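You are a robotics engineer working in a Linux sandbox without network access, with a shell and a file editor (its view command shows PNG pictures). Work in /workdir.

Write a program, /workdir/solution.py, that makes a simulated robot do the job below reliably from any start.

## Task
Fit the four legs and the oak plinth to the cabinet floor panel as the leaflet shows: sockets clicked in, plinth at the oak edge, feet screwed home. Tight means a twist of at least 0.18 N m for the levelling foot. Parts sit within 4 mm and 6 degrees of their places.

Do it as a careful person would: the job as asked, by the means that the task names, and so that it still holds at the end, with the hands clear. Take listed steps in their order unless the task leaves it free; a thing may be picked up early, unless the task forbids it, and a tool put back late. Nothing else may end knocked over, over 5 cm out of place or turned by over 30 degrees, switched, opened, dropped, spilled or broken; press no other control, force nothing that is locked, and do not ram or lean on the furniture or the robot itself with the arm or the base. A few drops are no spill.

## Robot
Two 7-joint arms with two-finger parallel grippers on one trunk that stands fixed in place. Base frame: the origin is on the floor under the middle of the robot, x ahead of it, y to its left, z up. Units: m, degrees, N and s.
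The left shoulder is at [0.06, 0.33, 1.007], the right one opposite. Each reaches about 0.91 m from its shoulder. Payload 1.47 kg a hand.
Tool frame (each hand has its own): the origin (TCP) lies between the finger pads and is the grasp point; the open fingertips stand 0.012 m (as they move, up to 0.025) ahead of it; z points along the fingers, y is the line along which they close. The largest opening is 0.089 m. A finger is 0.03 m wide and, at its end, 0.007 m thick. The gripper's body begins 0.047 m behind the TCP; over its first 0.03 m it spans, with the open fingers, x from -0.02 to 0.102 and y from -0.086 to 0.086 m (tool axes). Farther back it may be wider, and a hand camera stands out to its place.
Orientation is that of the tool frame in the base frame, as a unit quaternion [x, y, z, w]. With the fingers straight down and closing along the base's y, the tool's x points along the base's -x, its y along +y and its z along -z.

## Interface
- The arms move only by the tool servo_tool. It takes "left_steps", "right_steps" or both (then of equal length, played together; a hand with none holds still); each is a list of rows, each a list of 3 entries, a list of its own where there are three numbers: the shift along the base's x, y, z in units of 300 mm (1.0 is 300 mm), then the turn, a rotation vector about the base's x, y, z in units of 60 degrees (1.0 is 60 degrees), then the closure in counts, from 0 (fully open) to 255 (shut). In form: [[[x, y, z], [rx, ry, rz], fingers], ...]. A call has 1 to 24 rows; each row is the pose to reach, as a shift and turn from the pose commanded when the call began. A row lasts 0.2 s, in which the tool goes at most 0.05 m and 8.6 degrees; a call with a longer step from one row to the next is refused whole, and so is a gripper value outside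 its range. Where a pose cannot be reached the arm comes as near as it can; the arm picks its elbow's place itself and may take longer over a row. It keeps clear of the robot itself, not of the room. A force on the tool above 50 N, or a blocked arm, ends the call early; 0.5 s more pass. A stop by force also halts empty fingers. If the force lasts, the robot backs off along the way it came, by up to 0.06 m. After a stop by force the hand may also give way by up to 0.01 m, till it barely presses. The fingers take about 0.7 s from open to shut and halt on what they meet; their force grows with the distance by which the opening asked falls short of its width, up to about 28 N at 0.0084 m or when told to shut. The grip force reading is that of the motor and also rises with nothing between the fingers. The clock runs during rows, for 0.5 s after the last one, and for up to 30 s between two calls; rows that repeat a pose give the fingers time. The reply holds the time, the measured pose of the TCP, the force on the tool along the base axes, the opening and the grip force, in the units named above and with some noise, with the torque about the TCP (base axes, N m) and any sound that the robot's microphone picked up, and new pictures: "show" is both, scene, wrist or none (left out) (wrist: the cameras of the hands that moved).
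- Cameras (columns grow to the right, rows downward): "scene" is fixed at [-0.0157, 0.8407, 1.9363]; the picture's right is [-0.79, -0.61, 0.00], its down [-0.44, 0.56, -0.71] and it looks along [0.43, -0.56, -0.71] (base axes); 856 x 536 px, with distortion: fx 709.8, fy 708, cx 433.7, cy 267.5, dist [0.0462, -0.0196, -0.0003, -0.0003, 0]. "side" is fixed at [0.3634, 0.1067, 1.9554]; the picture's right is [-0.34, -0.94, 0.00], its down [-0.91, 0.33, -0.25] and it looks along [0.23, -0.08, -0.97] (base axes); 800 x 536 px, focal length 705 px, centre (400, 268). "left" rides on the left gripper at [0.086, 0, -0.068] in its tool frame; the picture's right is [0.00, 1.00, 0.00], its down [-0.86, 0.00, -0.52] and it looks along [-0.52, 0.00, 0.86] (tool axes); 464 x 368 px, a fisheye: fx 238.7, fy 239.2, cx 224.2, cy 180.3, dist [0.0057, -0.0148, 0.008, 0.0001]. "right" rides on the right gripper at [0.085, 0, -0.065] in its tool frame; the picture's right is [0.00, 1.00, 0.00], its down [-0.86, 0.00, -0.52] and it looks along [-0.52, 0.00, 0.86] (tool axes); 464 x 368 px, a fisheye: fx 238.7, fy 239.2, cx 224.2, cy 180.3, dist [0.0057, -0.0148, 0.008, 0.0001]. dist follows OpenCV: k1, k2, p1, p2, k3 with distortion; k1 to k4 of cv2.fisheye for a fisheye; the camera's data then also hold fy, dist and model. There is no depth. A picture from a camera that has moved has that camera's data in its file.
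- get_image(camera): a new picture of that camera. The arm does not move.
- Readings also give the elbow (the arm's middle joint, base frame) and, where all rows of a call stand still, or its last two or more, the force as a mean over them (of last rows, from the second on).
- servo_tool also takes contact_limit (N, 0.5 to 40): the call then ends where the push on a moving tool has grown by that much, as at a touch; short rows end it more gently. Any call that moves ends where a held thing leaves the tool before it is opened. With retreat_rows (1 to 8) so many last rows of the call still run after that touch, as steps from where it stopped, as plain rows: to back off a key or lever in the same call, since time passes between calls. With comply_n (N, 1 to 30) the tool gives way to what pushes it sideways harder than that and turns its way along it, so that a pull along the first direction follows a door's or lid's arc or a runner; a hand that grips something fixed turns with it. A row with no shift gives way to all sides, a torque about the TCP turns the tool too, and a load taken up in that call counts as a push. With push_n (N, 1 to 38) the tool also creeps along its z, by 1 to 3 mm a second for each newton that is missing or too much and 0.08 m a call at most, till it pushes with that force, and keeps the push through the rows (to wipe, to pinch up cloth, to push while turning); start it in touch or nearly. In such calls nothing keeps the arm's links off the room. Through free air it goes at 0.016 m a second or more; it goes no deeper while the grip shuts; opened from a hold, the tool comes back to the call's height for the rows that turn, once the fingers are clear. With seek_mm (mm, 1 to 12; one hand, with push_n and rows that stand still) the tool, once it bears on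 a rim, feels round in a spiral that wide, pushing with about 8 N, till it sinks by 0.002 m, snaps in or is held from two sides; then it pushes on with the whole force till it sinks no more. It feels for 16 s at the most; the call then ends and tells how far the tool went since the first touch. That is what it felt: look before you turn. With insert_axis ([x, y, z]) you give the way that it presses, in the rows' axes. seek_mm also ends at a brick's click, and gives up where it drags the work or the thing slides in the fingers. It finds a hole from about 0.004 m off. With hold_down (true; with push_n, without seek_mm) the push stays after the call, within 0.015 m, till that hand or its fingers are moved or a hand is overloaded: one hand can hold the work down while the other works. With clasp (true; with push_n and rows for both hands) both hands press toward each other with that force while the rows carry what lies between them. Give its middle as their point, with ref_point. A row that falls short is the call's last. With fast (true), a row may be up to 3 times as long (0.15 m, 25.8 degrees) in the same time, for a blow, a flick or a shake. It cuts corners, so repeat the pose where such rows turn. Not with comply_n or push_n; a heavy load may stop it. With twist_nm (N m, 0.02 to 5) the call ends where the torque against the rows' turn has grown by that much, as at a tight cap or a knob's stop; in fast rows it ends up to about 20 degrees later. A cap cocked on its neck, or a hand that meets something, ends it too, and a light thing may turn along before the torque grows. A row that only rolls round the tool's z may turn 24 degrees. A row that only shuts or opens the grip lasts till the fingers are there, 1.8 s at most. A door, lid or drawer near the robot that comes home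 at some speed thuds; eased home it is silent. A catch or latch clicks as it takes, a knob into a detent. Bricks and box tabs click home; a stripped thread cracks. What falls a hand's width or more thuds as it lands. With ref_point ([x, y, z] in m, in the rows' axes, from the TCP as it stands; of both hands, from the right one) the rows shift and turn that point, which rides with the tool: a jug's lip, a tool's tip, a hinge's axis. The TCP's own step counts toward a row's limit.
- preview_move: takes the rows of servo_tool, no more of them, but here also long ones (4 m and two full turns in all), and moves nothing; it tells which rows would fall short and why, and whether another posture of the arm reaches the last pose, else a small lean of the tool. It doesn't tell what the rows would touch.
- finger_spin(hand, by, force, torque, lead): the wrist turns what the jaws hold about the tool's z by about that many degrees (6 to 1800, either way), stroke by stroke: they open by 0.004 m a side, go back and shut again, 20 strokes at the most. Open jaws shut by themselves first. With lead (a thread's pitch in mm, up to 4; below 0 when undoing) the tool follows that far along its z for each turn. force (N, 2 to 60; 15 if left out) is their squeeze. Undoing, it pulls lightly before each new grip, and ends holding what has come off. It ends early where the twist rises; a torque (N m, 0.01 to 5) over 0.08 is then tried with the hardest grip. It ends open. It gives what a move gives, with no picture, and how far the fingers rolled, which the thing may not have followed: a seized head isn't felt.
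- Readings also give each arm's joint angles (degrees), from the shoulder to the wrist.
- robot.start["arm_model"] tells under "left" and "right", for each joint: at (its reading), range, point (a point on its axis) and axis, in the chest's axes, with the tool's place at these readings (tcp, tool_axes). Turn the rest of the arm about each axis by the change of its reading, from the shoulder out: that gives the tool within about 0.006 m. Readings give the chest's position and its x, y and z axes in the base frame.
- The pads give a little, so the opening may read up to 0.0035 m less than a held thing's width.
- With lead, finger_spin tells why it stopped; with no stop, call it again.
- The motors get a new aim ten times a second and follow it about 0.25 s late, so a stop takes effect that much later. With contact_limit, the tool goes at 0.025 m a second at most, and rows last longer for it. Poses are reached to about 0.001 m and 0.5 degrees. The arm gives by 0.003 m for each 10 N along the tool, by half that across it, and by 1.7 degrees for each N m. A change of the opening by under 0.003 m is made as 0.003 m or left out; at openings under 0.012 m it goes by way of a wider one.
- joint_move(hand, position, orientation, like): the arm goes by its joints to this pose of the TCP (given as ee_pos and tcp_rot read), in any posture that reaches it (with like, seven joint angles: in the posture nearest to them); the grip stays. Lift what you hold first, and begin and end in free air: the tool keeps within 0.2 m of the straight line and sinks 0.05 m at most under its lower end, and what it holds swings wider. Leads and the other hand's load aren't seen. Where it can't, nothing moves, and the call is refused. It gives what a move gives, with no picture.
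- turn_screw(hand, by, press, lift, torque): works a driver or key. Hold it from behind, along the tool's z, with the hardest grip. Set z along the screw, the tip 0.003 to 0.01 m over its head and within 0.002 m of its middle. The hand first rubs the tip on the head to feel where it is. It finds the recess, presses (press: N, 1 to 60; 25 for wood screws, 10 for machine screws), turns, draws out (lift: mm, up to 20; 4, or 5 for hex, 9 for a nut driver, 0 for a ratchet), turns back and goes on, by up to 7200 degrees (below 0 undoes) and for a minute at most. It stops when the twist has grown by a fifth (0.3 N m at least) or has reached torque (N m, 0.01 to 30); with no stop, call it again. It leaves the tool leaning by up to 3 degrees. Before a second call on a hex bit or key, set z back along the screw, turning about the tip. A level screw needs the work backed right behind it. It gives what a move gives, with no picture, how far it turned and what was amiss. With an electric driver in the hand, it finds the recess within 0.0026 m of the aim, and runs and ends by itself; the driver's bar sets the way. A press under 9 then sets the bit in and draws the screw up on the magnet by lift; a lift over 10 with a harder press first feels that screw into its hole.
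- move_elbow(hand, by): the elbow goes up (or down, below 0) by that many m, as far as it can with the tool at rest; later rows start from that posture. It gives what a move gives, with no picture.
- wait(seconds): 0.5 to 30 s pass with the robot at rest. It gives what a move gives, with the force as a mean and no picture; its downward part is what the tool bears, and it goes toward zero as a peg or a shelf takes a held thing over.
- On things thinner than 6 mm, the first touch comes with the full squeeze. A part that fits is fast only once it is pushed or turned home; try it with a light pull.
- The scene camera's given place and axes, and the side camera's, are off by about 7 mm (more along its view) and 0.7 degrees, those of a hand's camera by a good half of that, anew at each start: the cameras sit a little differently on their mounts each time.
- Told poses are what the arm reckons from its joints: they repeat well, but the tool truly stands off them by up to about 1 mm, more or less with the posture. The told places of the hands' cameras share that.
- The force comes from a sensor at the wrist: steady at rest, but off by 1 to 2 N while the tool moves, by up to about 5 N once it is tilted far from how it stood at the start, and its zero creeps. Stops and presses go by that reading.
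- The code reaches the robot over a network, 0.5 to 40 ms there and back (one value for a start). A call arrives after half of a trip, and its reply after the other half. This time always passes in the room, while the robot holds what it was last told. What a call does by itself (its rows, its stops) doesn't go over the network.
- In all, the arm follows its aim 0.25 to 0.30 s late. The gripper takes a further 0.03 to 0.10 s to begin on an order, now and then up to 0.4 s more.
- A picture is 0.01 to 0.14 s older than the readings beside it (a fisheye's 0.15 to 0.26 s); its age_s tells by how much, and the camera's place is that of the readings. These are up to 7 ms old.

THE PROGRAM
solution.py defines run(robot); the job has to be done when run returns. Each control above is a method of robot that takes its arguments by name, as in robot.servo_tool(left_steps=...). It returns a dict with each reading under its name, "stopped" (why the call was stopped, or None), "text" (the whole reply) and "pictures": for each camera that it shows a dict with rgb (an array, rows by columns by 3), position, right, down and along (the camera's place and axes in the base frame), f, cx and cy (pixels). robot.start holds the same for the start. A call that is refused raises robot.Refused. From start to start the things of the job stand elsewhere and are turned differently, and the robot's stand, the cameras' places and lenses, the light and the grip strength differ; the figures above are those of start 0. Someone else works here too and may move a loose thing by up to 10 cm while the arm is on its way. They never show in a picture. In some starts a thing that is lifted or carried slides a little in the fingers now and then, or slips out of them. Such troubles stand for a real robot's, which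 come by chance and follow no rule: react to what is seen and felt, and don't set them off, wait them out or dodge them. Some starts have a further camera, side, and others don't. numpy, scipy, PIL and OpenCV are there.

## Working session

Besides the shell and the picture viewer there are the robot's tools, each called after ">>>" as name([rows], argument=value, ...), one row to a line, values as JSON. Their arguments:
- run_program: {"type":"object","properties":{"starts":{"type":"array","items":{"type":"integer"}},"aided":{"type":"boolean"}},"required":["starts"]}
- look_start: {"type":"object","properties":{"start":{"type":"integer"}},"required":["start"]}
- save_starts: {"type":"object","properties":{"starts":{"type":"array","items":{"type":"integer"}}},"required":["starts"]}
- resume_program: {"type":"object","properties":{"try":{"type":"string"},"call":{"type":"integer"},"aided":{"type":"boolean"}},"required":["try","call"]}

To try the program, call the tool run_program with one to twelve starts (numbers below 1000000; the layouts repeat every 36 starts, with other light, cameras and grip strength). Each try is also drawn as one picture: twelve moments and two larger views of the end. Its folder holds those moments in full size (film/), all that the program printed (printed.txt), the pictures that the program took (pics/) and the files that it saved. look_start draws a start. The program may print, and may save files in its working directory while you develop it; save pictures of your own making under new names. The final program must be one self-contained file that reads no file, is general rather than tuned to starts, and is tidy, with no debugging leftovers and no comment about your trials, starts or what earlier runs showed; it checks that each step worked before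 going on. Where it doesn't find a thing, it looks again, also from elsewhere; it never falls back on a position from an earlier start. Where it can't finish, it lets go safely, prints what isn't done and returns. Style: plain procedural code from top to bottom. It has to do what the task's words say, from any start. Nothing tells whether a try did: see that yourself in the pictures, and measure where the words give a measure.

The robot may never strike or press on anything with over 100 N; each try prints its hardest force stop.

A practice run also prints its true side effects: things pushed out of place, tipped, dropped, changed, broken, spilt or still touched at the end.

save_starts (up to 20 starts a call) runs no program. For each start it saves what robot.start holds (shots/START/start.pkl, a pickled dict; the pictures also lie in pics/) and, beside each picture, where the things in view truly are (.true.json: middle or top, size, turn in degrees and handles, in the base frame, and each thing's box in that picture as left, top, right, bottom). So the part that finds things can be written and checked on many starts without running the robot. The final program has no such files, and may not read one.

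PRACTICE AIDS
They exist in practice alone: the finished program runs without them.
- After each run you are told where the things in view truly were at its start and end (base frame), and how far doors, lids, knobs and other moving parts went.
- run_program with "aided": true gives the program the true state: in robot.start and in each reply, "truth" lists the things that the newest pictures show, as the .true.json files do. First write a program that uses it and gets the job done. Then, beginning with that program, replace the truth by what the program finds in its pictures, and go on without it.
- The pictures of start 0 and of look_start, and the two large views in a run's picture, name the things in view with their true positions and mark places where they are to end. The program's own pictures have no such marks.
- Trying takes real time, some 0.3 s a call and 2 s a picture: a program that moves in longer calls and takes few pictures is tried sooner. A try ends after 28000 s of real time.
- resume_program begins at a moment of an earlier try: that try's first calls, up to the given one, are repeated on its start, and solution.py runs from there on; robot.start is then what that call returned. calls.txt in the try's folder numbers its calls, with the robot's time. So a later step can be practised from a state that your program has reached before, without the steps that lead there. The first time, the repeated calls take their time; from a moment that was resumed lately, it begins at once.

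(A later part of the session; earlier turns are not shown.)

```bash
cd /workdir && cat build.sh && ls -la dev tmp runs && wc -l dev/*.py && cat dev/p1_geometry.py dev/p0_dev.py
```

```text
#!/bin/bash
# build.sh [vision part] [resume state file]
cd /workdir
V=${1:-p3_truth}
{ cat dev/p1_geometry.py; echo "RESUME = '$2'"; cat dev/p0_dev.py dev/p2_motion.py dev/$V.py dev/p4_steps.py; } > solution.py
python3 -m py_compile solution.py
dev:
total 56
drwxr-xr-x 2 agent agent  4096 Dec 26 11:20 .
drwxr-xr-x 9 agent agent  4096 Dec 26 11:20 ..
-rw-r--r-- 1 agent agent  3771 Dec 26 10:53 base0.py
-rw-r--r-- 1 agent agent  1712 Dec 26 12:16 p0_dev.py
-rw-r--r-- 1 agent agent  7794 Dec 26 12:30 p1_geometry.py
-rw-r--r-- 1 agent agent  5676 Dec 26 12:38 p2_motion.py
-rw-r--r-- 1 agent agent  3072 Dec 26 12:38 p3_truth.py
-rw-r--r-- 1 agent agent 12535 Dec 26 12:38 p4_steps.py
-rw-r--r-- 1 agent agent   537 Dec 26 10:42 patch.py

runs:
total 124
drwxr-xr-x 31 agent agent 4096 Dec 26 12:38 .
drwxr-xr-x  9 agent agent 4096 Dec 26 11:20 ..
drwxr-xr-x  4 agent agent 4096 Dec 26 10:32 003_start0
drwxr-xr-x  4 agent agent 4096 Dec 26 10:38 004_start0
drwxr-xr-x  4 agent agent 4096 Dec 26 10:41 005_start0
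drwxr-xr-x  4 agent agent 4096 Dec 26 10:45 006_start0
drwxr-xr-x  4 agent agent 4096 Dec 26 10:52 007_start0
drwxr-xr-x  4 agent agent 4096 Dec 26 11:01 008_start0
drwxr-xr-x  4 agent agent 4096 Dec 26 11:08 009_start0
drwxr-xr-x  4 agent agent 4096 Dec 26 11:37 010_start0
drwxr-xr-x  4 agent agent 4096 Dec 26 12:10 011_start0
drwxr-xr-x  4 agent agent 4096 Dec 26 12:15 012_start1
drwxr-xr-x  4 agent agent 4096 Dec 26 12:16 012_start2
drwxr-xr-x  4 agent agent 4096 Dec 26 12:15 012_start3
drwxr-xr-x  4 agent agent 4096 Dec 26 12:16 012_start4
drwxr-xr-x  4 agent agent 4096 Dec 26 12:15 012_start5
drwxr-xr-x  4 agent agent 4096 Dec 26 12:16 012_start6
drwxr-xr-x  4 agent agent 4096 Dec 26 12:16 012_start7
drwxr-xr-x  4 agent agent 4096 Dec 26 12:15 012_start8
drwxr-xr-x  4 agent agent 4096 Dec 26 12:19 013_start1
drwxr-xr-x  4 agent agent 4096 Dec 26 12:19 013_start14
drwxr-xr-x  4 agent agent 4096 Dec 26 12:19 013_start2
drwxr-xr-x  4 agent agent 4096 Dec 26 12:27 013_start3
drwxr-xr-x  4 agent agent 4096 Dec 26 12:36 014_start11
drwxr-xr-x  4 agent agent 4096 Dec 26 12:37 014_start17
drwxr-xr-x  4 agent agent 4096 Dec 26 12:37 014_start5
drwxr-xr-x  4 agent agent 4096 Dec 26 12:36 014_start8
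drwxr-xr-x  4 agent agent 4096 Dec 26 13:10 015_start11
drwxr-xr-x  4 agent agent 4096 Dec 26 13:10 015_start17
drwxr-xr-x  4 agent agent 4096 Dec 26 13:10 015_start5
drwxr-xr-x  4 agent agent 4096 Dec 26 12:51 015_start8

tmp:
total 25660
drwxr-xr-x 2 agent agent    4096 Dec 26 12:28 .
drwxr-xr-x 9 agent agent    4096 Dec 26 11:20 ..
-rw-r--r-- 1 agent agent 2846499 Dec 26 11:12 a.png
-rw-r--r-- 1 agent agent 2588709 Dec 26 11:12 b.png
-rw-r--r-- 1 agent agent 1785358 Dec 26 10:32 c.png
-rw-r--r-- 1 agent agent     286 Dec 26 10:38 cal0.pkl
-rw-r--r-- 1 agent agent    2733 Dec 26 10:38 calib.py
-rw-r--r-- 1 agent agent    1564 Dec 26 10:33 cam.py
-rw-r--r-- 1 agent agent    1453 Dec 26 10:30 kin.py
-rw-r--r-- 1 agent agent    1566 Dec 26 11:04 m2.py
-rw-r--r-- 1 agent agent 3044205 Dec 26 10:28 m_scene0.png
-rw-r--r-- 1 agent agent 2998467 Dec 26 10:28 m_scene1.png
-rw-r--r-- 1 agent agent 3069486 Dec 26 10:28 m_scene2.png
-rw-r--r-- 1 agent agent 3285760 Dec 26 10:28 m_side0.png
-rw-r--r-- 1 agent agent 3218441 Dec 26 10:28 m_side1.png
-rw-r--r-- 1 agent agent 3360882 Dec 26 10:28 m_side2.png
-rw-r--r-- 1 agent agent     654 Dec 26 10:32 mont.py
-rw-r--r-- 1 agent agent    1665 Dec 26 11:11 pair.py
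-rw-r--r-- 1 agent agent     894 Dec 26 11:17 pair2.py
-rw-r--r-- 1 agent agent    2100 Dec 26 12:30 planall.py
-rw-r--r-- 1 agent agent     935 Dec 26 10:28 summ.py
-rw-r--r-- 1 agent agent     850 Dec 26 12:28 t1.py
-rw-r--r-- 1 agent agent    1240 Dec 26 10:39 tri.py
   66 dev/base0.py
   35 dev/p0_dev.py
  198 dev/p1_geometry.py
  153 dev/p2_motion.py
   71 dev/p3_truth.py
  298 dev/p4_steps.py
   12 dev/patch.py
  833 total
"""Fit sockets, tubes, plinth and levelling feet to the cabinet floor panel, in the leaflet's order."""
from itertools import combinations, permutations

import cv2
import numpy as np
from scipy import ndimage
from scipy.optimize import least_squares
from scipy.spatial.transform import Rotation

UP = np.array([0.0, 0.0, 1.0])
HANDS = ("left", "right")
SIDE = {"left": 1, "right": -1}
OTHER = {"left": "right", "right": "left"}

# The parts, in metres. Round ones are stacks of (radius, bottom, top) along their own axis.
SHAPES = {
    "socket": [(0.007, 0.0, 0.012), (0.027, 0.012, 0.016), (0.0205, 0.016, 0.040)],
    "tube": [(0.015, 0.0, 0.080), (0.012, 0.080, 0.093)],
    "foot": [(0.018, 0.0, 0.022), (0.027, 0.022, 0.034)],
}
GRIP_WIDTH = {"socket": 0.041, "tube": 0.030, "foot": 0.053, "plinth": 0.016}
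GRIP_HEIGHT = {"socket": 0.047, "tube": 0.072, "foot": 0.038, "plinth": 0.062}
SEAT = {"socket": -0.012, "tube": 0.006, "foot": 0.093}
FOOT_HOME = 0.085
LEAD_IN = {"socket": 0.012, "tube": 0.022, "foot": 0.006, "plinth": 0.059}
RISE = {"socket": 0.075, "tube": 0.070, "foot": 0.060, "plinth": 0.090}
TRAVEL_HEIGHT = 0.22

# The panel's frame: origin on its top face, x away from the oak edge.
PANEL_HALF = np.array([0.122, 0.150])
PANEL_THICK = 0.018
OAK_EDGE = 0.018
HOLES = np.array([[-0.060, 0.095, 0.0], [-0.060, -0.095, 0.0], [0.064, 0.095, 0.0], [0.064, -0.095, 0.0]])
HOLE_RADIUS = 0.0073

# The plinth's frame: origin in the middle of the board's lower edge, x towards the rings.
BOARD_HALF = np.array([0.008, 0.150, 0.040])
RING_AHEAD = 0.041
RING_HEIGHTS = (0.040, 0.051)
RING_RADII = (0.016, 0.0205)

state = {}


class Trouble(Exception):
    """A step did not work; the message says what was seen or felt."""


# ---------------------------------------------------------------- geometry

def unit(v):
    return v / (np.linalg.norm(v, axis=-1, keepdims=True) + 1e-12)


def turn_about(axis, degrees):
    return Rotation.from_rotvec(np.asarray(axis, float) * degrees, degrees=True).as_matrix()


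def heading(v):
    return np.degrees(np.arctan2(v[1], v[0]))


def wrap(degrees):
    return (degrees + 180.0) % 360.0 - 180.0


def stance_at(point, azimuth, tilt=0.0):
    """A stance is a hand's pose: x, y, z of the TCP, the side its camera is on, and its lean to that side."""
    return np.array([*point, azimuth, tilt], float)


def axes_of(stance):
    (ca, ct), (sa, st) = np.cos(np.radians(stance[3:])), np.sin(np.radians(stance[3:]))
    return np.array([[ct * ca, sa, st * ca], [ct * sa, -ca, st * sa], [st, 0.0, -ct]])


def shifted(stance, shift):
    return stance + [*shift, 0.0, 0.0]


def raised(stance, height):
    return shifted(stance, UP * height)


def thing(kind, place, axes=None):
    return {"kind": kind, "place": np.array(place, float), "axes": np.eye(3) if axes is None else axes}


def to_world(item, points):
    return np.asarray(points, float) @ item["axes"].T + item["place"]


def to_local(item, points):
    return (np.asarray(points, float) - item["place"]) @ item["axes"]


def shoulder(hand):
    return np.array(state["robot"].start["arm_model"][hand]["point"][0]) + state["last"]["chest position"]


def bearing(hand, point):
    return heading(point - shoulder(hand))


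def wrist_point(hand, stance):
    """Where the wrist is, from the shoulder."""
    along = axes_of(stance)[:, 2]
    flange = stance[:3] - 0.247 * along - shoulder(hand)
    forearm = unit(unit(flange) - 0.45 * UP)
    return flange - 0.076 * unit(forearm - (forearm @ along) * along)


def spare_reach(hand, stance):
    return 0.648 - np.linalg.norm(wrist_point(hand, stance))


def wrist_bend(hand, stance):
    """About how far the tool points below the line of the forearm; the wrist may flip where this is nought."""
    wrist, along = wrist_point(hand, stance), axes_of(stance)[:, 2]
    span = np.linalg.norm(wrist)
    sag = np.arccos(np.clip((span ** 2 + 0.351 ** 2 - 0.298 ** 2) / (2 * span * 0.351), -1, 1)) - np.arcsin(wrist[2] / span)
    return 77.2 - np.degrees(sag + np.arctan2(along @ unit(wrist * [1, 1, 0]), -along[2]))


def hand_boxes(opening):
    """The hand as boxes in the tool frame: rows of x0, x1, y0, y1, z0, z1."""
    half = opening / 2
    tip = -0.030 + np.sqrt(0.055 ** 2 - (half - 0.009) ** 2)
    finger = [(-0.016, 0.016, half, half + 0.008, tip - 0.020, tip),
              (-0.016, 0.016, half, half + 0.014, tip - 0.040, tip - 0.020),
              (-0.016, 0.016, half, half + 0.024, tip - 0.054, tip - 0.040),
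              (-0.018, 0.018, half, half + 0.034, tip - 0.070, tip - 0.054),
              (-0.018, 0.018, half, half + 0.042, -0.100, tip - 0.070)]
    body = [(-0.022, 0.022, -0.053, 0.053, -0.075, -0.047), (-0.030, 0.030, -0.053, 0.053, -0.110, -0.075),
            (-0.040, 0.040, -0.056, 0.056, -0.290, -0.110), (-0.056, -0.033, -0.023, 0.023, -0.122, -0.078),
            (0.070, 0.102, -0.016, 0.016, -0.100, -0.053), (0.040, 0.082, -0.006, 0.006, -0.150, -0.095)]
    mirrored = [(a, b, -d, -c, e, f) for a, b, c, d, e, f in finger]
    return np.array(finger + mirrored + body)


def hand_points(opening):
    key = round(float(opening), 3)
    if key not in state["hand points"]:
        clouds = []
        for box in hand_boxes(key):
            lines = [np.linspace(a, b, int(np.ceil((b - a) / 0.012)) + 1) for a, b in box.reshape(3, 2)]
            grid = np.stack(np.meshgrid(*lines, indexing="ij"), -1).reshape(-1, 3)
            clouds.append(grid[((grid == box[0::2]) | (grid == box[1::2])).any(1)])
        state["hand points"][key] = np.vstack(clouds)
    return state["hand points"][key]


def outside(excess):
    """Signed distance to a solid, from how far the points exceed each of its half sizes."""
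    return np.linalg.norm(np.maximum(excess, 0), axis=-1) + np.minimum(excess.max(-1), 0)


def distance_to(item, points):
    local = to_local(item, points)
    if item["kind"] in SHAPES:
        radial = np.hypot(local[:, 0], local[:, 1])
        return np.min([outside(np.column_stack([radial - r, np.abs(local[:, 2] - (a + b) / 2) - (b - a) / 2]))
                       for r, a, b in SHAPES[item["kind"]]], axis=0)
    if item["kind"] == "panel":
        return outside(np.abs(local + UP * PANEL_THICK / 2) - [*PANEL_HALF, PANEL_THICK / 2])
    if item["kind"] == "plinth":
        board = outside(np.abs(local - UP * BOARD_HALF[2]) - BOARD_HALF)
        local[:, 1] = np.abs(local[:, 1])
        ring = outside(np.abs(local - [0.034, HOLES[0, 1], np.mean(RING_HEIGHTS)]) - [0.028, 0.021, 0.006])
        return np.minimum(board, ring)
    return outside(np.abs(local) - item["half"])


def top_of(item):
    return item["place"][2] + {"socket": 0.05, "tube": 0.10, "foot": 0.05, "plinth": 0.09, "panel": 0.0}.get(item["kind"], 0.3)


def clearance(stance, opening, obstacles):
    """The least distance, up to 0.03 m, of a hand from the table and the obstacles."""
    points = hand_points(opening) @ axes_of(stance).T + stance[:3]
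    least = min(0.03, points[:, 2].min() - state["table"] + 0.012)
    for item in obstacles:
        near = points[points[:, 2] < top_of(item) + 0.03]
        if item["kind"] in SHAPES:
            near = near[np.abs(near[:, :2] - item["place"][:2]).max(1) < 0.13]
        if len(near):
            least = min(least, distance_to(item, near).min() + (0.012 if item["kind"] == "panel" else 0.0))
    return least


def hands_gap(stance_a, opening_a, stance_b, opening_b):
    points = (hand_points(opening_a) @ axes_of(stance_a).T + stance_a[:3] - stance_b[:3]) @ axes_of(stance_b)
    points = points[np.linalg.norm(points, axis=1) < 0.25]
    boxes = hand_boxes(opening_b)
    middle, half = (boxes[:, 1::2] + boxes[:, 0::2]) / 2, (boxes[:, 1::2] - boxes[:, 0::2]) / 2
    return outside(np.abs(points[:, None] - middle) - half).min()


import pickle, time, os
np.set_printoptions(precision=4, suppress=True, linewidth=220)
DEV = {"n": 0, "calls": 0, "log": open("log.txt", "w")}


def log(*a):
    print(*a, file=DEV["log"], flush=True)


def trace(rows, options):
    r = state["last"]
    DEV["calls"] += 1
    extra = [l for l in r["text"].split("\n") if not l.startswith(("time", "left_", "right_", "chest", "left joints allow", "right joints allow", "truth", "stopped"))]
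    for h in rows:
        log("  #%d t=%.1f %s n=%d" % (DEV["calls"], r["time"], h[0].upper(), len(rows[h])), here(h), "F", r[h + "_wrist_force"], "Tz", r[h + "_ft_torque"][2], "w", r[h + "_grip_width"], "q", " ".join("%.0f" % a for a in r[h + "_joint angles"]), options or "", "STOP " + r["stopped"].replace("stopped in ", "").replace("the force on the tool changed by as much as was asked", "touch").split("; the commanded")[0] if r["stopped"] else "", extra or "")


def shoot(cam, tag):
    r = state["robot"].get_image(camera=cam)
    DEV["calls"] += 1
    DEV["n"] += 1
    pic = dict(r["pictures"][cam])
    if cam in HANDS:
        pic.update(tcp=state["last"][cam + "_ee_pos"], quat=state["last"][cam + "_tcp_rot"], width=state["last"][cam + "_grip_width"])
    pic.update(truth=r.get("truth"), hand=cam, tag=tag, world={k: state.get(k) for k in ("panel", "loose", "fitted", "held", "table", "mount")})
    pickle.dump(pic, open("v_%03d_%s_%s.pkl" % (DEV["n"], cam[0], tag), "wb"))
    log("  #%d picture %d %s %s" % (DEV["calls"], DEV["n"], cam, tag))
    return r


def checkpoint(tag):
    log("CHECKPOINT", tag, DEV["calls"])
    pickle.dump({k: v for k, v in state.items() if k not in ("robot", "last", "hand points")}, open("state_%s.pkl" % tag, "wb"))
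```

```bash
cd /workdir && cat dev/p2_motion.py dev/p3_truth.py
```

```text
# ---------------------------------------------------------------- moving

def reading(hand, name):
    return np.array(state["last"][f"{hand}_{name}"])


def pose(hand):
    return reading(hand, "ee_pos"), Rotation.from_quat(reading(hand, "tcp_rot")).as_matrix()


def here(hand):
    position, axes = pose(hand)
    ahead = bearing(hand, position)
    azimuth = ahead + wrap(heading(axes[:, 1]) + 90.0 - ahead)
    lean = axes[:, 2] @ turn_about(UP, azimuth)[:, 0]
    return stance_at(position, azimuth, np.degrees(np.arctan2(lean, -axes[2, 2])))


def rows_for(hand, stances):
    position, axes = pose(hand)
    return [[((s[:3] - position) / 0.3).tolist(),
             (Rotation.from_matrix(axes_of(s) @ axes.T).as_rotvec(degrees=True) / 60.0).tolist(),
             state["fingers"][hand]] for s in stances]


def still_rows(hand, count):
    return [[[0.0] * 3, [0.0] * 3, state["fingers"][hand]]] * count


def play(rows, **options):
    """Run rows, given by hand; returns why they stopped, or None."""
    state["last"] = state["robot"].servo_tool(**{f"{hand}_steps": r for hand, r in rows.items()}, **options)
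    trace(rows, options)  # DEV
    for hand, part in state["held"].items():
        if part and reading(hand, "grip_width") < GRIP_WIDTH[part["kind"]] - 0.007:
            state["held"][hand] = None
            raise Trouble(f"the {part['kind']} slipped out of the {hand} hand")
    return state["last"]["stopped"]


def path(start, goals, step):
    stances = []
    for goal in goals:
        change = goal - start
        if np.abs(change * [1000, 1000, 1000, 1, 1]).max() < 3 and goal is not goals[-1]:
            continue
        count = int(np.ceil(max(np.linalg.norm(change[:3]) / step, np.hypot(*change[3:]) / 8.0, 1.0)))
        stances += [start + change * k / count for k in range(1, count + 1)] + [goal]
        start = goal
    return stances[:-1]


def move(hand, *goals, step=0.045, opening=None):
    """Go through free air by way of the goals."""
    if opening is not None:
        state["fingers"][hand] = closure(opening)
    stances = path(here(hand), goals, step)
    for k in range(0, len(stances), 23):
        stopped = play({hand: rows_for(hand, stances[k:k + 23])})
        error = here(hand) - stances[k:k + 23][-1]
        if stopped or np.linalg.norm(error[:3]) > 0.015 or np.hypot(wrap(error[3]), error[4]) > 4.0:
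            raise Trouble(f"the {hand} hand did not get through: {stopped or 'out of reach'}")


def settle(hand, goal):
    """Take out what is left of a move's error."""
    for _ in range(2):
        if np.linalg.norm(here(hand)[:3] - goal[:3]) > 0.0008:
            play({hand: rows_for(hand, path(here(hand), [goal], 0.01) + [goal])})


def feel(hand, goal, limit=5.0):
    """Go slowly to the goal, or till the hand touches something; returns how far it is from the goal."""
    play({hand: rows_for(hand, path(here(hand), [goal], 0.01)[:24])}, contact_limit=limit)
    return np.linalg.norm(here(hand)[:3] - goal[:3])


def press(hand, force, rows, **options):
    """Push down. The arm yields outwards under a load, so the push is aimed a little inwards."""
    inward = unit((shoulder(hand) - here(hand)[:3]) * [1, 1, 0])
    axis = -UP if "seek_mm" in options else unit(0.3 * inward - UP)
    play({hand: still_rows(hand, rows)}, push_n=force, insert_axis=axis.tolist(), **options)


def closure(opening):
    return int(np.clip(round((0.0888 - opening) / 0.00035), 0, 255))


def set_fingers(hand, opening):
    state["fingers"][hand] = closure(opening)
    play({hand: still_rows(hand, 1)})
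    return reading(hand, "grip_width")


def within_reach(hand, stance):
    """The stance, drawn in towards the shoulder as far as need be."""
    inward = unit((shoulder(hand) - stance[:3]) * [1, 1, 0])
    for _ in range(40):
        if spare_reach(hand, stance) > 0.008:
            break
        stance = shifted(stance, 0.005 * inward)
    return stance


def aloft(hand, stance):
    return within_reach(hand, raised(stance, max(0.0, state["table"] + TRAVEL_HEIGHT - stance[2])))


def parking(hand):
    place = shoulder(hand) + [0.52, 0.10 * SIDE[hand], 0.0]
    return stance_at(place, bearing(hand, place))


def lift_elbow(hand):
    """Bring the elbow back on top if it has swung aside, so that the shoulder stays in the middle of its range."""
    aside = np.cross(unit(wrist_point(hand, here(hand)) * [1, 1, 0]), UP) @ (reading(hand, "elbow") - shoulder(hand))
    if abs(aside) > 0.11:
        state["last"] = state["robot"].move_elbow(hand=hand, by=0.3)
        trace({hand: []}, "elbow %.2f" % aside)  # DEV


def unfold(hand):
    """Go by the joints to the parking place, with the elbow up and the wrist in the middle of its range."""
    goal = parking(hand)
    state["last"] = state["robot"].joint_move(
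        hand=hand, position=goal[:3].tolist(), orientation=Rotation.from_matrix(axes_of(goal)).as_quat().tolist(),
        like=[-goal[3], 10, 0, 95, 0, 85, 0])
    trace({hand: []}, "joint_move")  # DEV


def cross(hand, goal, opening=None):
    """Go over everything on the table to the goal."""
    try:
        move(hand, aloft(hand, here(hand)), aloft(hand, goal), goal, opening=opening)
    except Trouble:
        if "at its end" not in state["last"]["text"] or here(hand)[2] < state["table"] + TRAVEL_HEIGHT - 0.03:
            raise
        log("JOINT LIMIT")  # DEV
        unfold(hand)
        move(hand, aloft(hand, goal), goal)
    lift_elbow(hand)


def park(hand):
    if np.linalg.norm(here(hand)[:3] - parking(hand)[:3]) > 0.02:
        cross(hand, parking(hand))


def travel(hand, goal, opening=None):
    park(OTHER[hand])
    cross(hand, goal, opening)


# ---------------------------------------------------------------- seeing (truth stub)
NAMES = {"leg socket": "socket", "leg tube": "tube", "levelling foot": "foot"}
HALF = {"socket": 0.020, "tube": 0.0465, "foot": 0.017}


def look_for_panel(hand):
    for t in shoot(hand, "panel")["truth"]:
        part = state["held"][hand]
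        if part and (NAMES.get(t["name"]) == part["kind"] or part["kind"] in t["name"]) and np.linalg.norm(t["centre"] - here(hand)[:3]) < 0.07:
            log("INHAND", part["kind"], t["centre"] - here(hand)[:3] + UP * (GRIP_HEIGHT[part["kind"]] - HALF.get(part["kind"], 0.04)), t["tilt"])
        if "panel" in t["name"]:
            put_panel(np.array(t["centre"]) + UP * 0.009, wrap(2 * (t["yaw"] + 90)) / 2)


def look_for_part(hand, part):
    for t in shoot(hand, part["kind"])["truth"]:
        if part["kind"] == "plinth" and "plinth" in t["name"]:
            part["axes"] = turn_about(UP, t["yaw"] + 90)
            part["place"] = np.array(t["centre"]) - UP * 0.04 - 0.028 * part["axes"][:, 0]
            return True
        if NAMES.get(t["name"]) == part["kind"] and np.linalg.norm(t["centre"][:2] - part["place"][:2]) < 0.02 and t["tilt"] < 10:
            part["place"] = np.array(t["centre"]) - UP * HALF[part["kind"]]
            return True
    return False


def overview(hand):
    place = shoulder(hand) + [0.52, -0.06 * SIDE[hand], 0.01]
    return stance_at(place, -8.0 * SIDE[hand], 36.0)


def survey():
    state["table"] = 0.74
    seen = []
    for hand in HANDS:
        cross(hand, overview(hand))
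        seen += shoot(hand, "survey")["truth"]
    state["loose"] = []
    for t in seen:
        if "panel" in t["name"]:
            put_panel(np.array(t["centre"]) + UP * 0.009, wrap(2 * (t["yaw"] + 90)) / 2)
    for t in seen:
        if t["name"] in NAMES:
            part = thing(NAMES[t["name"]], np.array(t["centre"]) - UP * HALF[NAMES[t["name"]]])
        elif "plinth" in t["name"]:
            axes = turn_about(UP, t["yaw"] + 90)
            part = thing("plinth", np.array(t["centre"]) - UP * 0.04 - 0.028 * axes[:, 0], axes)
        else:
            continue
        if t["tilt"] > 10:
            log("LYING", t)
            continue
        if not any(p["kind"] == part["kind"] and np.linalg.norm(p["place"][:2] - part["place"][:2]) < 0.015 for p in state["loose"] + fitted_parts()):
            state["loose"].append(part)


def viewing(hand, point, swing, tilt, distance):
    """The stance from which the hand's camera has the point in the middle of its picture."""
    stance = stance_at(point, bearing(hand, point) + swing, tilt)
    back = np.array([0.086, 0.0, -0.068]) + distance * np.array([-0.52, 0.0, 0.86])
    return within_reach(hand, shifted(stance, -axes_of(stance) @ back))


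def calibrate():
    for hand in HANDS:
        park(OTHER[hand])
        for swing, tilt, distance in ((-55, 46, 0.33), (0, 34, 0.33), (0, 14, 0.30), (55, 46, 0.33)):
            cross(hand, viewing(hand, state["panel"]["place"], swing * SIDE[hand], tilt, distance))
            shoot(hand, "cal")
```

```bash
cd /workdir && cat dev/p4_steps.py
```

```text
# ---------------------------------------------------------------- what stands where

def put_panel(place, turn):
    state["panel"] = thing("panel", place, turn_about(UP, turn))


def seat_of(kind, leg):
    """A part as it sits on the panel."""
    panel = state["panel"]
    if kind == "plinth":
        return thing(kind, to_world(panel, [HOLES[0, 0] - RING_AHEAD, 0, 0]), panel["axes"])
    height = FOOT_HOME if kind == "foot" and ("run down", leg) in state["fitted"] else SEAT[kind]
    return thing(kind, to_world(panel, HOLES[leg] + UP * height))


def fitted_parts(but_leg=None):
    return [seat_of(kind, leg) for kind, leg in state["fitted"]
            if kind in GRIP_WIDTH and (leg != but_leg or kind == "plinth")]


def obstacles(but_part=None, but_leg=None):
    return [state["panel"], *fitted_parts(but_leg), *[p for p in state["loose"] if p is not but_part]]


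def grip_point(part):
    return part["place"] + UP * GRIP_HEIGHT[part["kind"]]


def open_for(kind):
    return GRIP_WIDTH[kind] + 0.020


# ---------------------------------------------------------------- planning

def best_stance(hand, point, tilt, opening, things, rise):
    """The stance at this point and tilt that is best for room and reach: its score, below 0 for none, and itself."""
    best = (-1.0, None)
    for offset in sorted(range(-110, 111, 10), key=abs):
        stance = stance_at(point, bearing(hand, point) + offset, tilt)
        spare = min(spare_reach(hand, stance), spare_reach(hand, raised(stance, rise)))
        if spare < 0.004 or wrist_bend(hand, aloft(hand, stance)) < 10:
            continue
        bonus = 0.3 * min(spare, 0.02) + 1e-4 * min(wrist_bend(hand, stance), 15) - 2e-5 * abs(offset) - 1e-4 * tilt
        if 0.03 + bonus > best[0]:
            gap = min(clearance(raised(stance, h), opening, things) for h in (0.0, 0.03))
            score = min(gap, 0.015) + 0.015 + bonus
            if gap > 0.005 and score > best[0]:
                best = (score, stance)
    return best


def plan_carries(parts, targets, legs):
    """For each part and target: the score, hand and stances at both ends of the best way to carry it there."""
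    kind = parts[0]["kind"]
    plans = {(i, j): (-1.0,) for i in range(len(parts)) for j in range(len(targets))}
    for hand in HANDS:
        for tilt in (0, 15, 25, 32, 39, 46):
            grasps = [best_stance(hand, grip_point(p), tilt, open_for(kind), obstacles(but_part=p), RISE[kind])
                      for p in parts]
            places = [best_stance(hand, grip_point(t), tilt, open_for(kind), obstacles(but_leg=leg), RISE[kind])
                      for t, leg in zip(targets, legs)]
            for i, j in plans:
                score = min(grasps[i][0], places[j][0])
                if score > plans[i, j][0]:
                    plans[i, j] = (score, hand, grasps[i][1], places[j][1])
    return plans


# ---------------------------------------------------------------- handling

def take(hand, part, grasp):
    kind = part["kind"]
    travel(hand, raised(grasp, RISE[kind]), open_for(kind))
    before = part["place"]
    if not look_for_part(hand, part) or np.linalg.norm(part["place"] - before) > 0.008:
        raise Trouble(f"the {kind} is not where it was")
    grasp = stance_at(grip_point(part), *grasp[3:])
    if feel(hand, grasp) > 0.003:
        raise Trouble(f"the hand met something on its way down to the {kind}")
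    settle(hand, grasp)
    if abs(set_fingers(hand, 0.0) - GRIP_WIDTH[kind]) > 0.004:
        raise Trouble(f"the fingers did not close on the {kind}")
    state["held"][hand] = part
    state["loose"] = [p for p in state["loose"] if p is not part]
    move(hand, raised(grasp, RISE[kind]), step=0.02)


def let_go(hand, kind):
    state["held"][hand] = None
    set_fingers(hand, open_for(kind))
    move(hand, within_reach(hand, raised(here(hand), RISE[kind])), step=0.025)


def bring(hand, kind, leg, place):
    """Carry the held part over its seat, as the panel is seen now; returns the stance in which it would sit."""
    travel(hand, aloft(hand, place))
    turn = heading(state["panel"]["axes"][:, 0])
    look_for_panel(hand)
    place = stance_at(grip_point(seat_of(kind, leg)), place[3] + heading(state["panel"]["axes"][:, 0]) - turn, place[4])
    over = raised(place, LEAD_IN[kind] + 0.015)
    move(hand, aloft(hand, place), raised(place, RISE[kind]), over, step=0.03)
    settle(hand, over)
    return place


def insert(hand, kind, place):
    feel(hand, raised(place, -0.003), 4.0)
    if here(hand)[2] > place[2] + 0.6 * LEAD_IN[kind]:
        press(hand, 9.0, 3, seek_mm=5)
    if here(hand)[2] > place[2] + 0.6 * LEAD_IN[kind]:
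        raise Trouble(f"the {kind} did not go in")
    press(hand, 30.0 if kind == "socket" else 10.0, 7 if kind == "socket" else 4)
    press(hand, 1.0, 4)
    log("inserted", kind, "off", here(hand) - place)  # DEV
    if here(hand)[2] > place[2] + 0.003:
        raise Trouble(f"the {kind} did not go in")


def fit_round(kind):
    legs = [leg for leg in range(4) if (kind, leg) not in state["fitted"]]
    parts = [p for p in state["loose"] if p["kind"] == kind]
    if not parts:
        raise Trouble(f"no loose {kind} is to be seen")
    plans = plan_carries(parts, [seat_of(kind, leg) for leg in legs], legs)
    count = min(len(parts), len(legs))
    pairs = max((list(zip(a, b)) for a in permutations(range(len(parts)), count) for b in combinations(range(len(legs)), count)),
                key=lambda pairs: sum(plans[pair][0] for pair in pairs))
    i, j = max(pairs, key=lambda pair: plans[pair][0])
    if plans[i, j][0] < 0:
        raise Trouble(f"no {kind} can be brought to its place")
    _, hand, grasp, place = plans[i, j]
    log("PLAN", kind, legs[j], hand, grasp, place, plans[i, j][0])  # DEV
    take(hand, parts[i], grasp)
    insert(hand, kind, bring(hand, kind, legs[j], place))
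    state["fitted"].append((kind, legs[j]))
    let_go(hand, kind)


def fit_plinth():
    hand = "right"
    part = [p for p in state["loose"] if p["kind"] == "plinth"][0]
    take(hand, part, stance_at(grip_point(part), heading(part["axes"][:, 0]) - 90))
    seat = seat_of("plinth", None)
    insert(hand, "plinth", bring(hand, "plinth", None, stance_at(grip_point(seat), heading(seat["axes"][:, 0]) - 90)))
    state["fitted"].append(("plinth", 0))
    let_go(hand, "plinth")


def slide_panel(place, turn):
    """Slide the panel by its two front tubes, one in each hand."""
    start, start_turn = state["panel"]["place"], heading(state["panel"]["axes"][:, 0])

    def stances(share):
        turned = start_turn + share * (turn - start_turn)
        panel = thing("panel", start + share * (place - start), turn_about(UP, turned))
        return {hand: stance_at(to_world(panel, HOLES[leg] + UP * 0.064), turned - 35 * SIDE[hand], 22)
                for leg, hand in enumerate(HANDS)}

    for hand in HANDS:
        move(hand, aloft(hand, here(hand)))
    for hand in sorted(HANDS, key=lambda h: np.linalg.norm(here(h)[:3] - start)):
        goal = stances(0.0)[hand]
        cross(hand, raised(goal, RISE["tube"]), open_for("tube"))
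        feel(hand, goal)
    for hand in HANDS:
        set_fingers(hand, 0.0)
    steps = [stances(0.5 - 0.5 * np.cos(np.pi * k / 14)) for k in range(1, 15)]
    play({hand: rows_for(hand, [s[hand] for s in steps]) for hand in HANDS})
    put_panel(place, turn)
    for hand in HANDS:
        set_fingers(hand, open_for("tube"))
    for hand in HANDS:
        move(hand, aloft(hand, here(hand)), step=0.03)
    park("left")
    look_for_panel("right")
    log("slid", state["panel"]["place"] - place, heading(state["panel"]["axes"][:, 0]) - turn)  # DEV


def run_down(leg):
    """Spin the foot down its thread with one hand, bearing on it so that the tube stays."""
    hand = HANDS[leg % 2]
    point = grip_point(seat_of("foot", leg))
    travel(hand, aloft(hand, stance_at(point, bearing(hand, point) + 60.0)), 0.067)
    look_for_panel(hand)
    point = grip_point(seat_of("foot", leg)) - UP * 0.004
    start = stance_at(point, bearing(hand, point) + 120.0)
    move(hand, raised(start, 0.04))
    feel(hand, start)
    settle(hand, start)
    turns = [[0, 0, -k * 23.5 / 60] for k in range(11)]
    rows = [[[0, 0, 0], turn, 255] for turn in turns[:1] + turns] + [[[0, 0, 0], turn, closure(0.067)] for turn in turns[::-1]]
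    for stroke in range(5):
        play({hand: rows}, push_n=12.0)
    state["fitted"].append(("run down", leg))
    move(hand, within_reach(hand, raised(here(hand), RISE["foot"])), step=0.025)


def tighten(leg):
    holder, turner = HANDS[leg % 2], HANDS[1 - leg % 2]
    turn = heading(state["panel"]["axes"][:, 0])
    hold = stance_at(to_world(state["panel"], HOLES[leg] + UP * 0.068), turn - SIDE[holder] * (120 if leg < 2 else 95), 88)
    along = axes_of(hold)[:, 2]
    hold = shifted(hold, -0.012 * along)
    point = grip_point(seat_of("foot", leg))
    best = (-1.0, None)
    for tilt in (15, 22, 30, 38):
        for azimuth in range(-130, 131, 10):
            sweep = [stance_at(point, azimuth - a, tilt) for a in (0, 20, 40)]
            if min(spare_reach(turner, raised(s, 0.04)) for s in sweep) > 0.008:
                gap = min(min(hands_gap(s, 0.066, hold, 0.03), clearance(s, 0.066, obstacles(but_leg=leg)) + 0.01) for s in sweep)
                best = max(best, (gap - 2e-4 * tilt, sweep[0]), key=lambda b: b[0])
    start = best[1]
    log("TIGHTEN", leg, hold, best)  # DEV
    back = shifted(hold, -0.05 * along)
    above = stance_at(back[:3] + UP * 0.12, back[3], 30)
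    if here(holder)[4] < 60:
        travel(holder, above, 0.044)
    move(holder, raised(back, 0.10))
    lift_elbow(holder)
    move(holder, raised(back, 0.03))
    feel(holder, back)
    feel(holder, hold)
    settle(holder, hold)
    set_fingers(holder, 0.0)
    cross(turner, raised(start, 0.04), 0.066)
    feel(turner, start)
    settle(turner, start)
    for stroke in range(3 if leg == 3 else 1):
        log("   OPEN turner", reading(turner, "ft_torque")[2], "holder", reading(holder, "ft_torque")[2])
        set_fingers(turner, 0.0)
        for k in range(8):
            play({turner: [[[0, 0, 0], [0, 0, -5 / 60], 255]] * 2})
            log("   STEP", stroke, k, "turner", reading(turner, "ft_torque")[2], "holder", reading(holder, "ft_torque")[2], "az %.1f" % here(turner)[3])
        set_fingers(turner, 0.066)
        move(turner, start)
    move(turner, raised(here(turner), 0.04), step=0.02)
    park(turner)
    set_fingers(holder, 0.044)
    move(holder, back, raised(back, 0.10), step=0.02)
    if leg >= 2:
        move(holder, above)
    state["fitted"].append(("tight", leg))


def recover():
    for hand in HANDS:
        if state["held"][hand]:
            raise Trouble("still holding")
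        set_fingers(hand, min(0.088, reading(hand, "grip_width") + 0.02))
        move(hand, aloft(hand, here(hand)))
    survey()


def count(kind):
    return sum(k == kind for k, _ in state["fitted"])


def next_step():
    if count("socket") < 4:
        fit_round("socket")
    elif count("tube") < 4:
        fit_round("tube")
    elif count("plinth") < 1:
        if np.linalg.norm(state["panel"]["place"][:2] - [0.63, -0.015]) > 0.012:
            slide_panel(np.array([0.63, -0.015, 0.758]), 0.0)
        fit_plinth()
    elif count("foot") < 4:
        fit_round("foot")
    elif count("run down") < 4:
        run_down([leg for leg in (1, 3, 2, 0) if ("run down", leg) not in state["fitted"]][0])
    else:
        tighten([leg for leg in (0, 2, 1, 3) if ("tight", leg) not in state["fitted"]][0])


def run(robot):
    state.update({"robot": robot, "last": robot.start, "hand points": {}, "fingers": dict.fromkeys(HANDS, 0),
                  "held": dict.fromkeys(HANDS), "fitted": [], "loose": [], "table": 0.74})
    try:
        for hand in sorted(HANDS, key=lambda h: -SIDE[h] * reading(h, "ee_pos")[1]):
            unfold(hand)
        survey()
        calibrate()
        troubles = 0
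        while count("tight") < 4 and troubles < 3:
            try:
                checkpoint(len(state["fitted"]))  # DEV
                next_step()
            except Trouble as trouble:
                troubles += 1
                print(trouble, "t=%.0f" % state["last"]["time"])
                log("TROUBLE", trouble)  # DEV
                recover()
        for hand in HANDS:
            park(hand)
    except Exception as error:  # DEV
        import traceback  # DEV
        log(traceback.format_exc())  # DEV
        print("ERROR", repr(error))  # DEV
```

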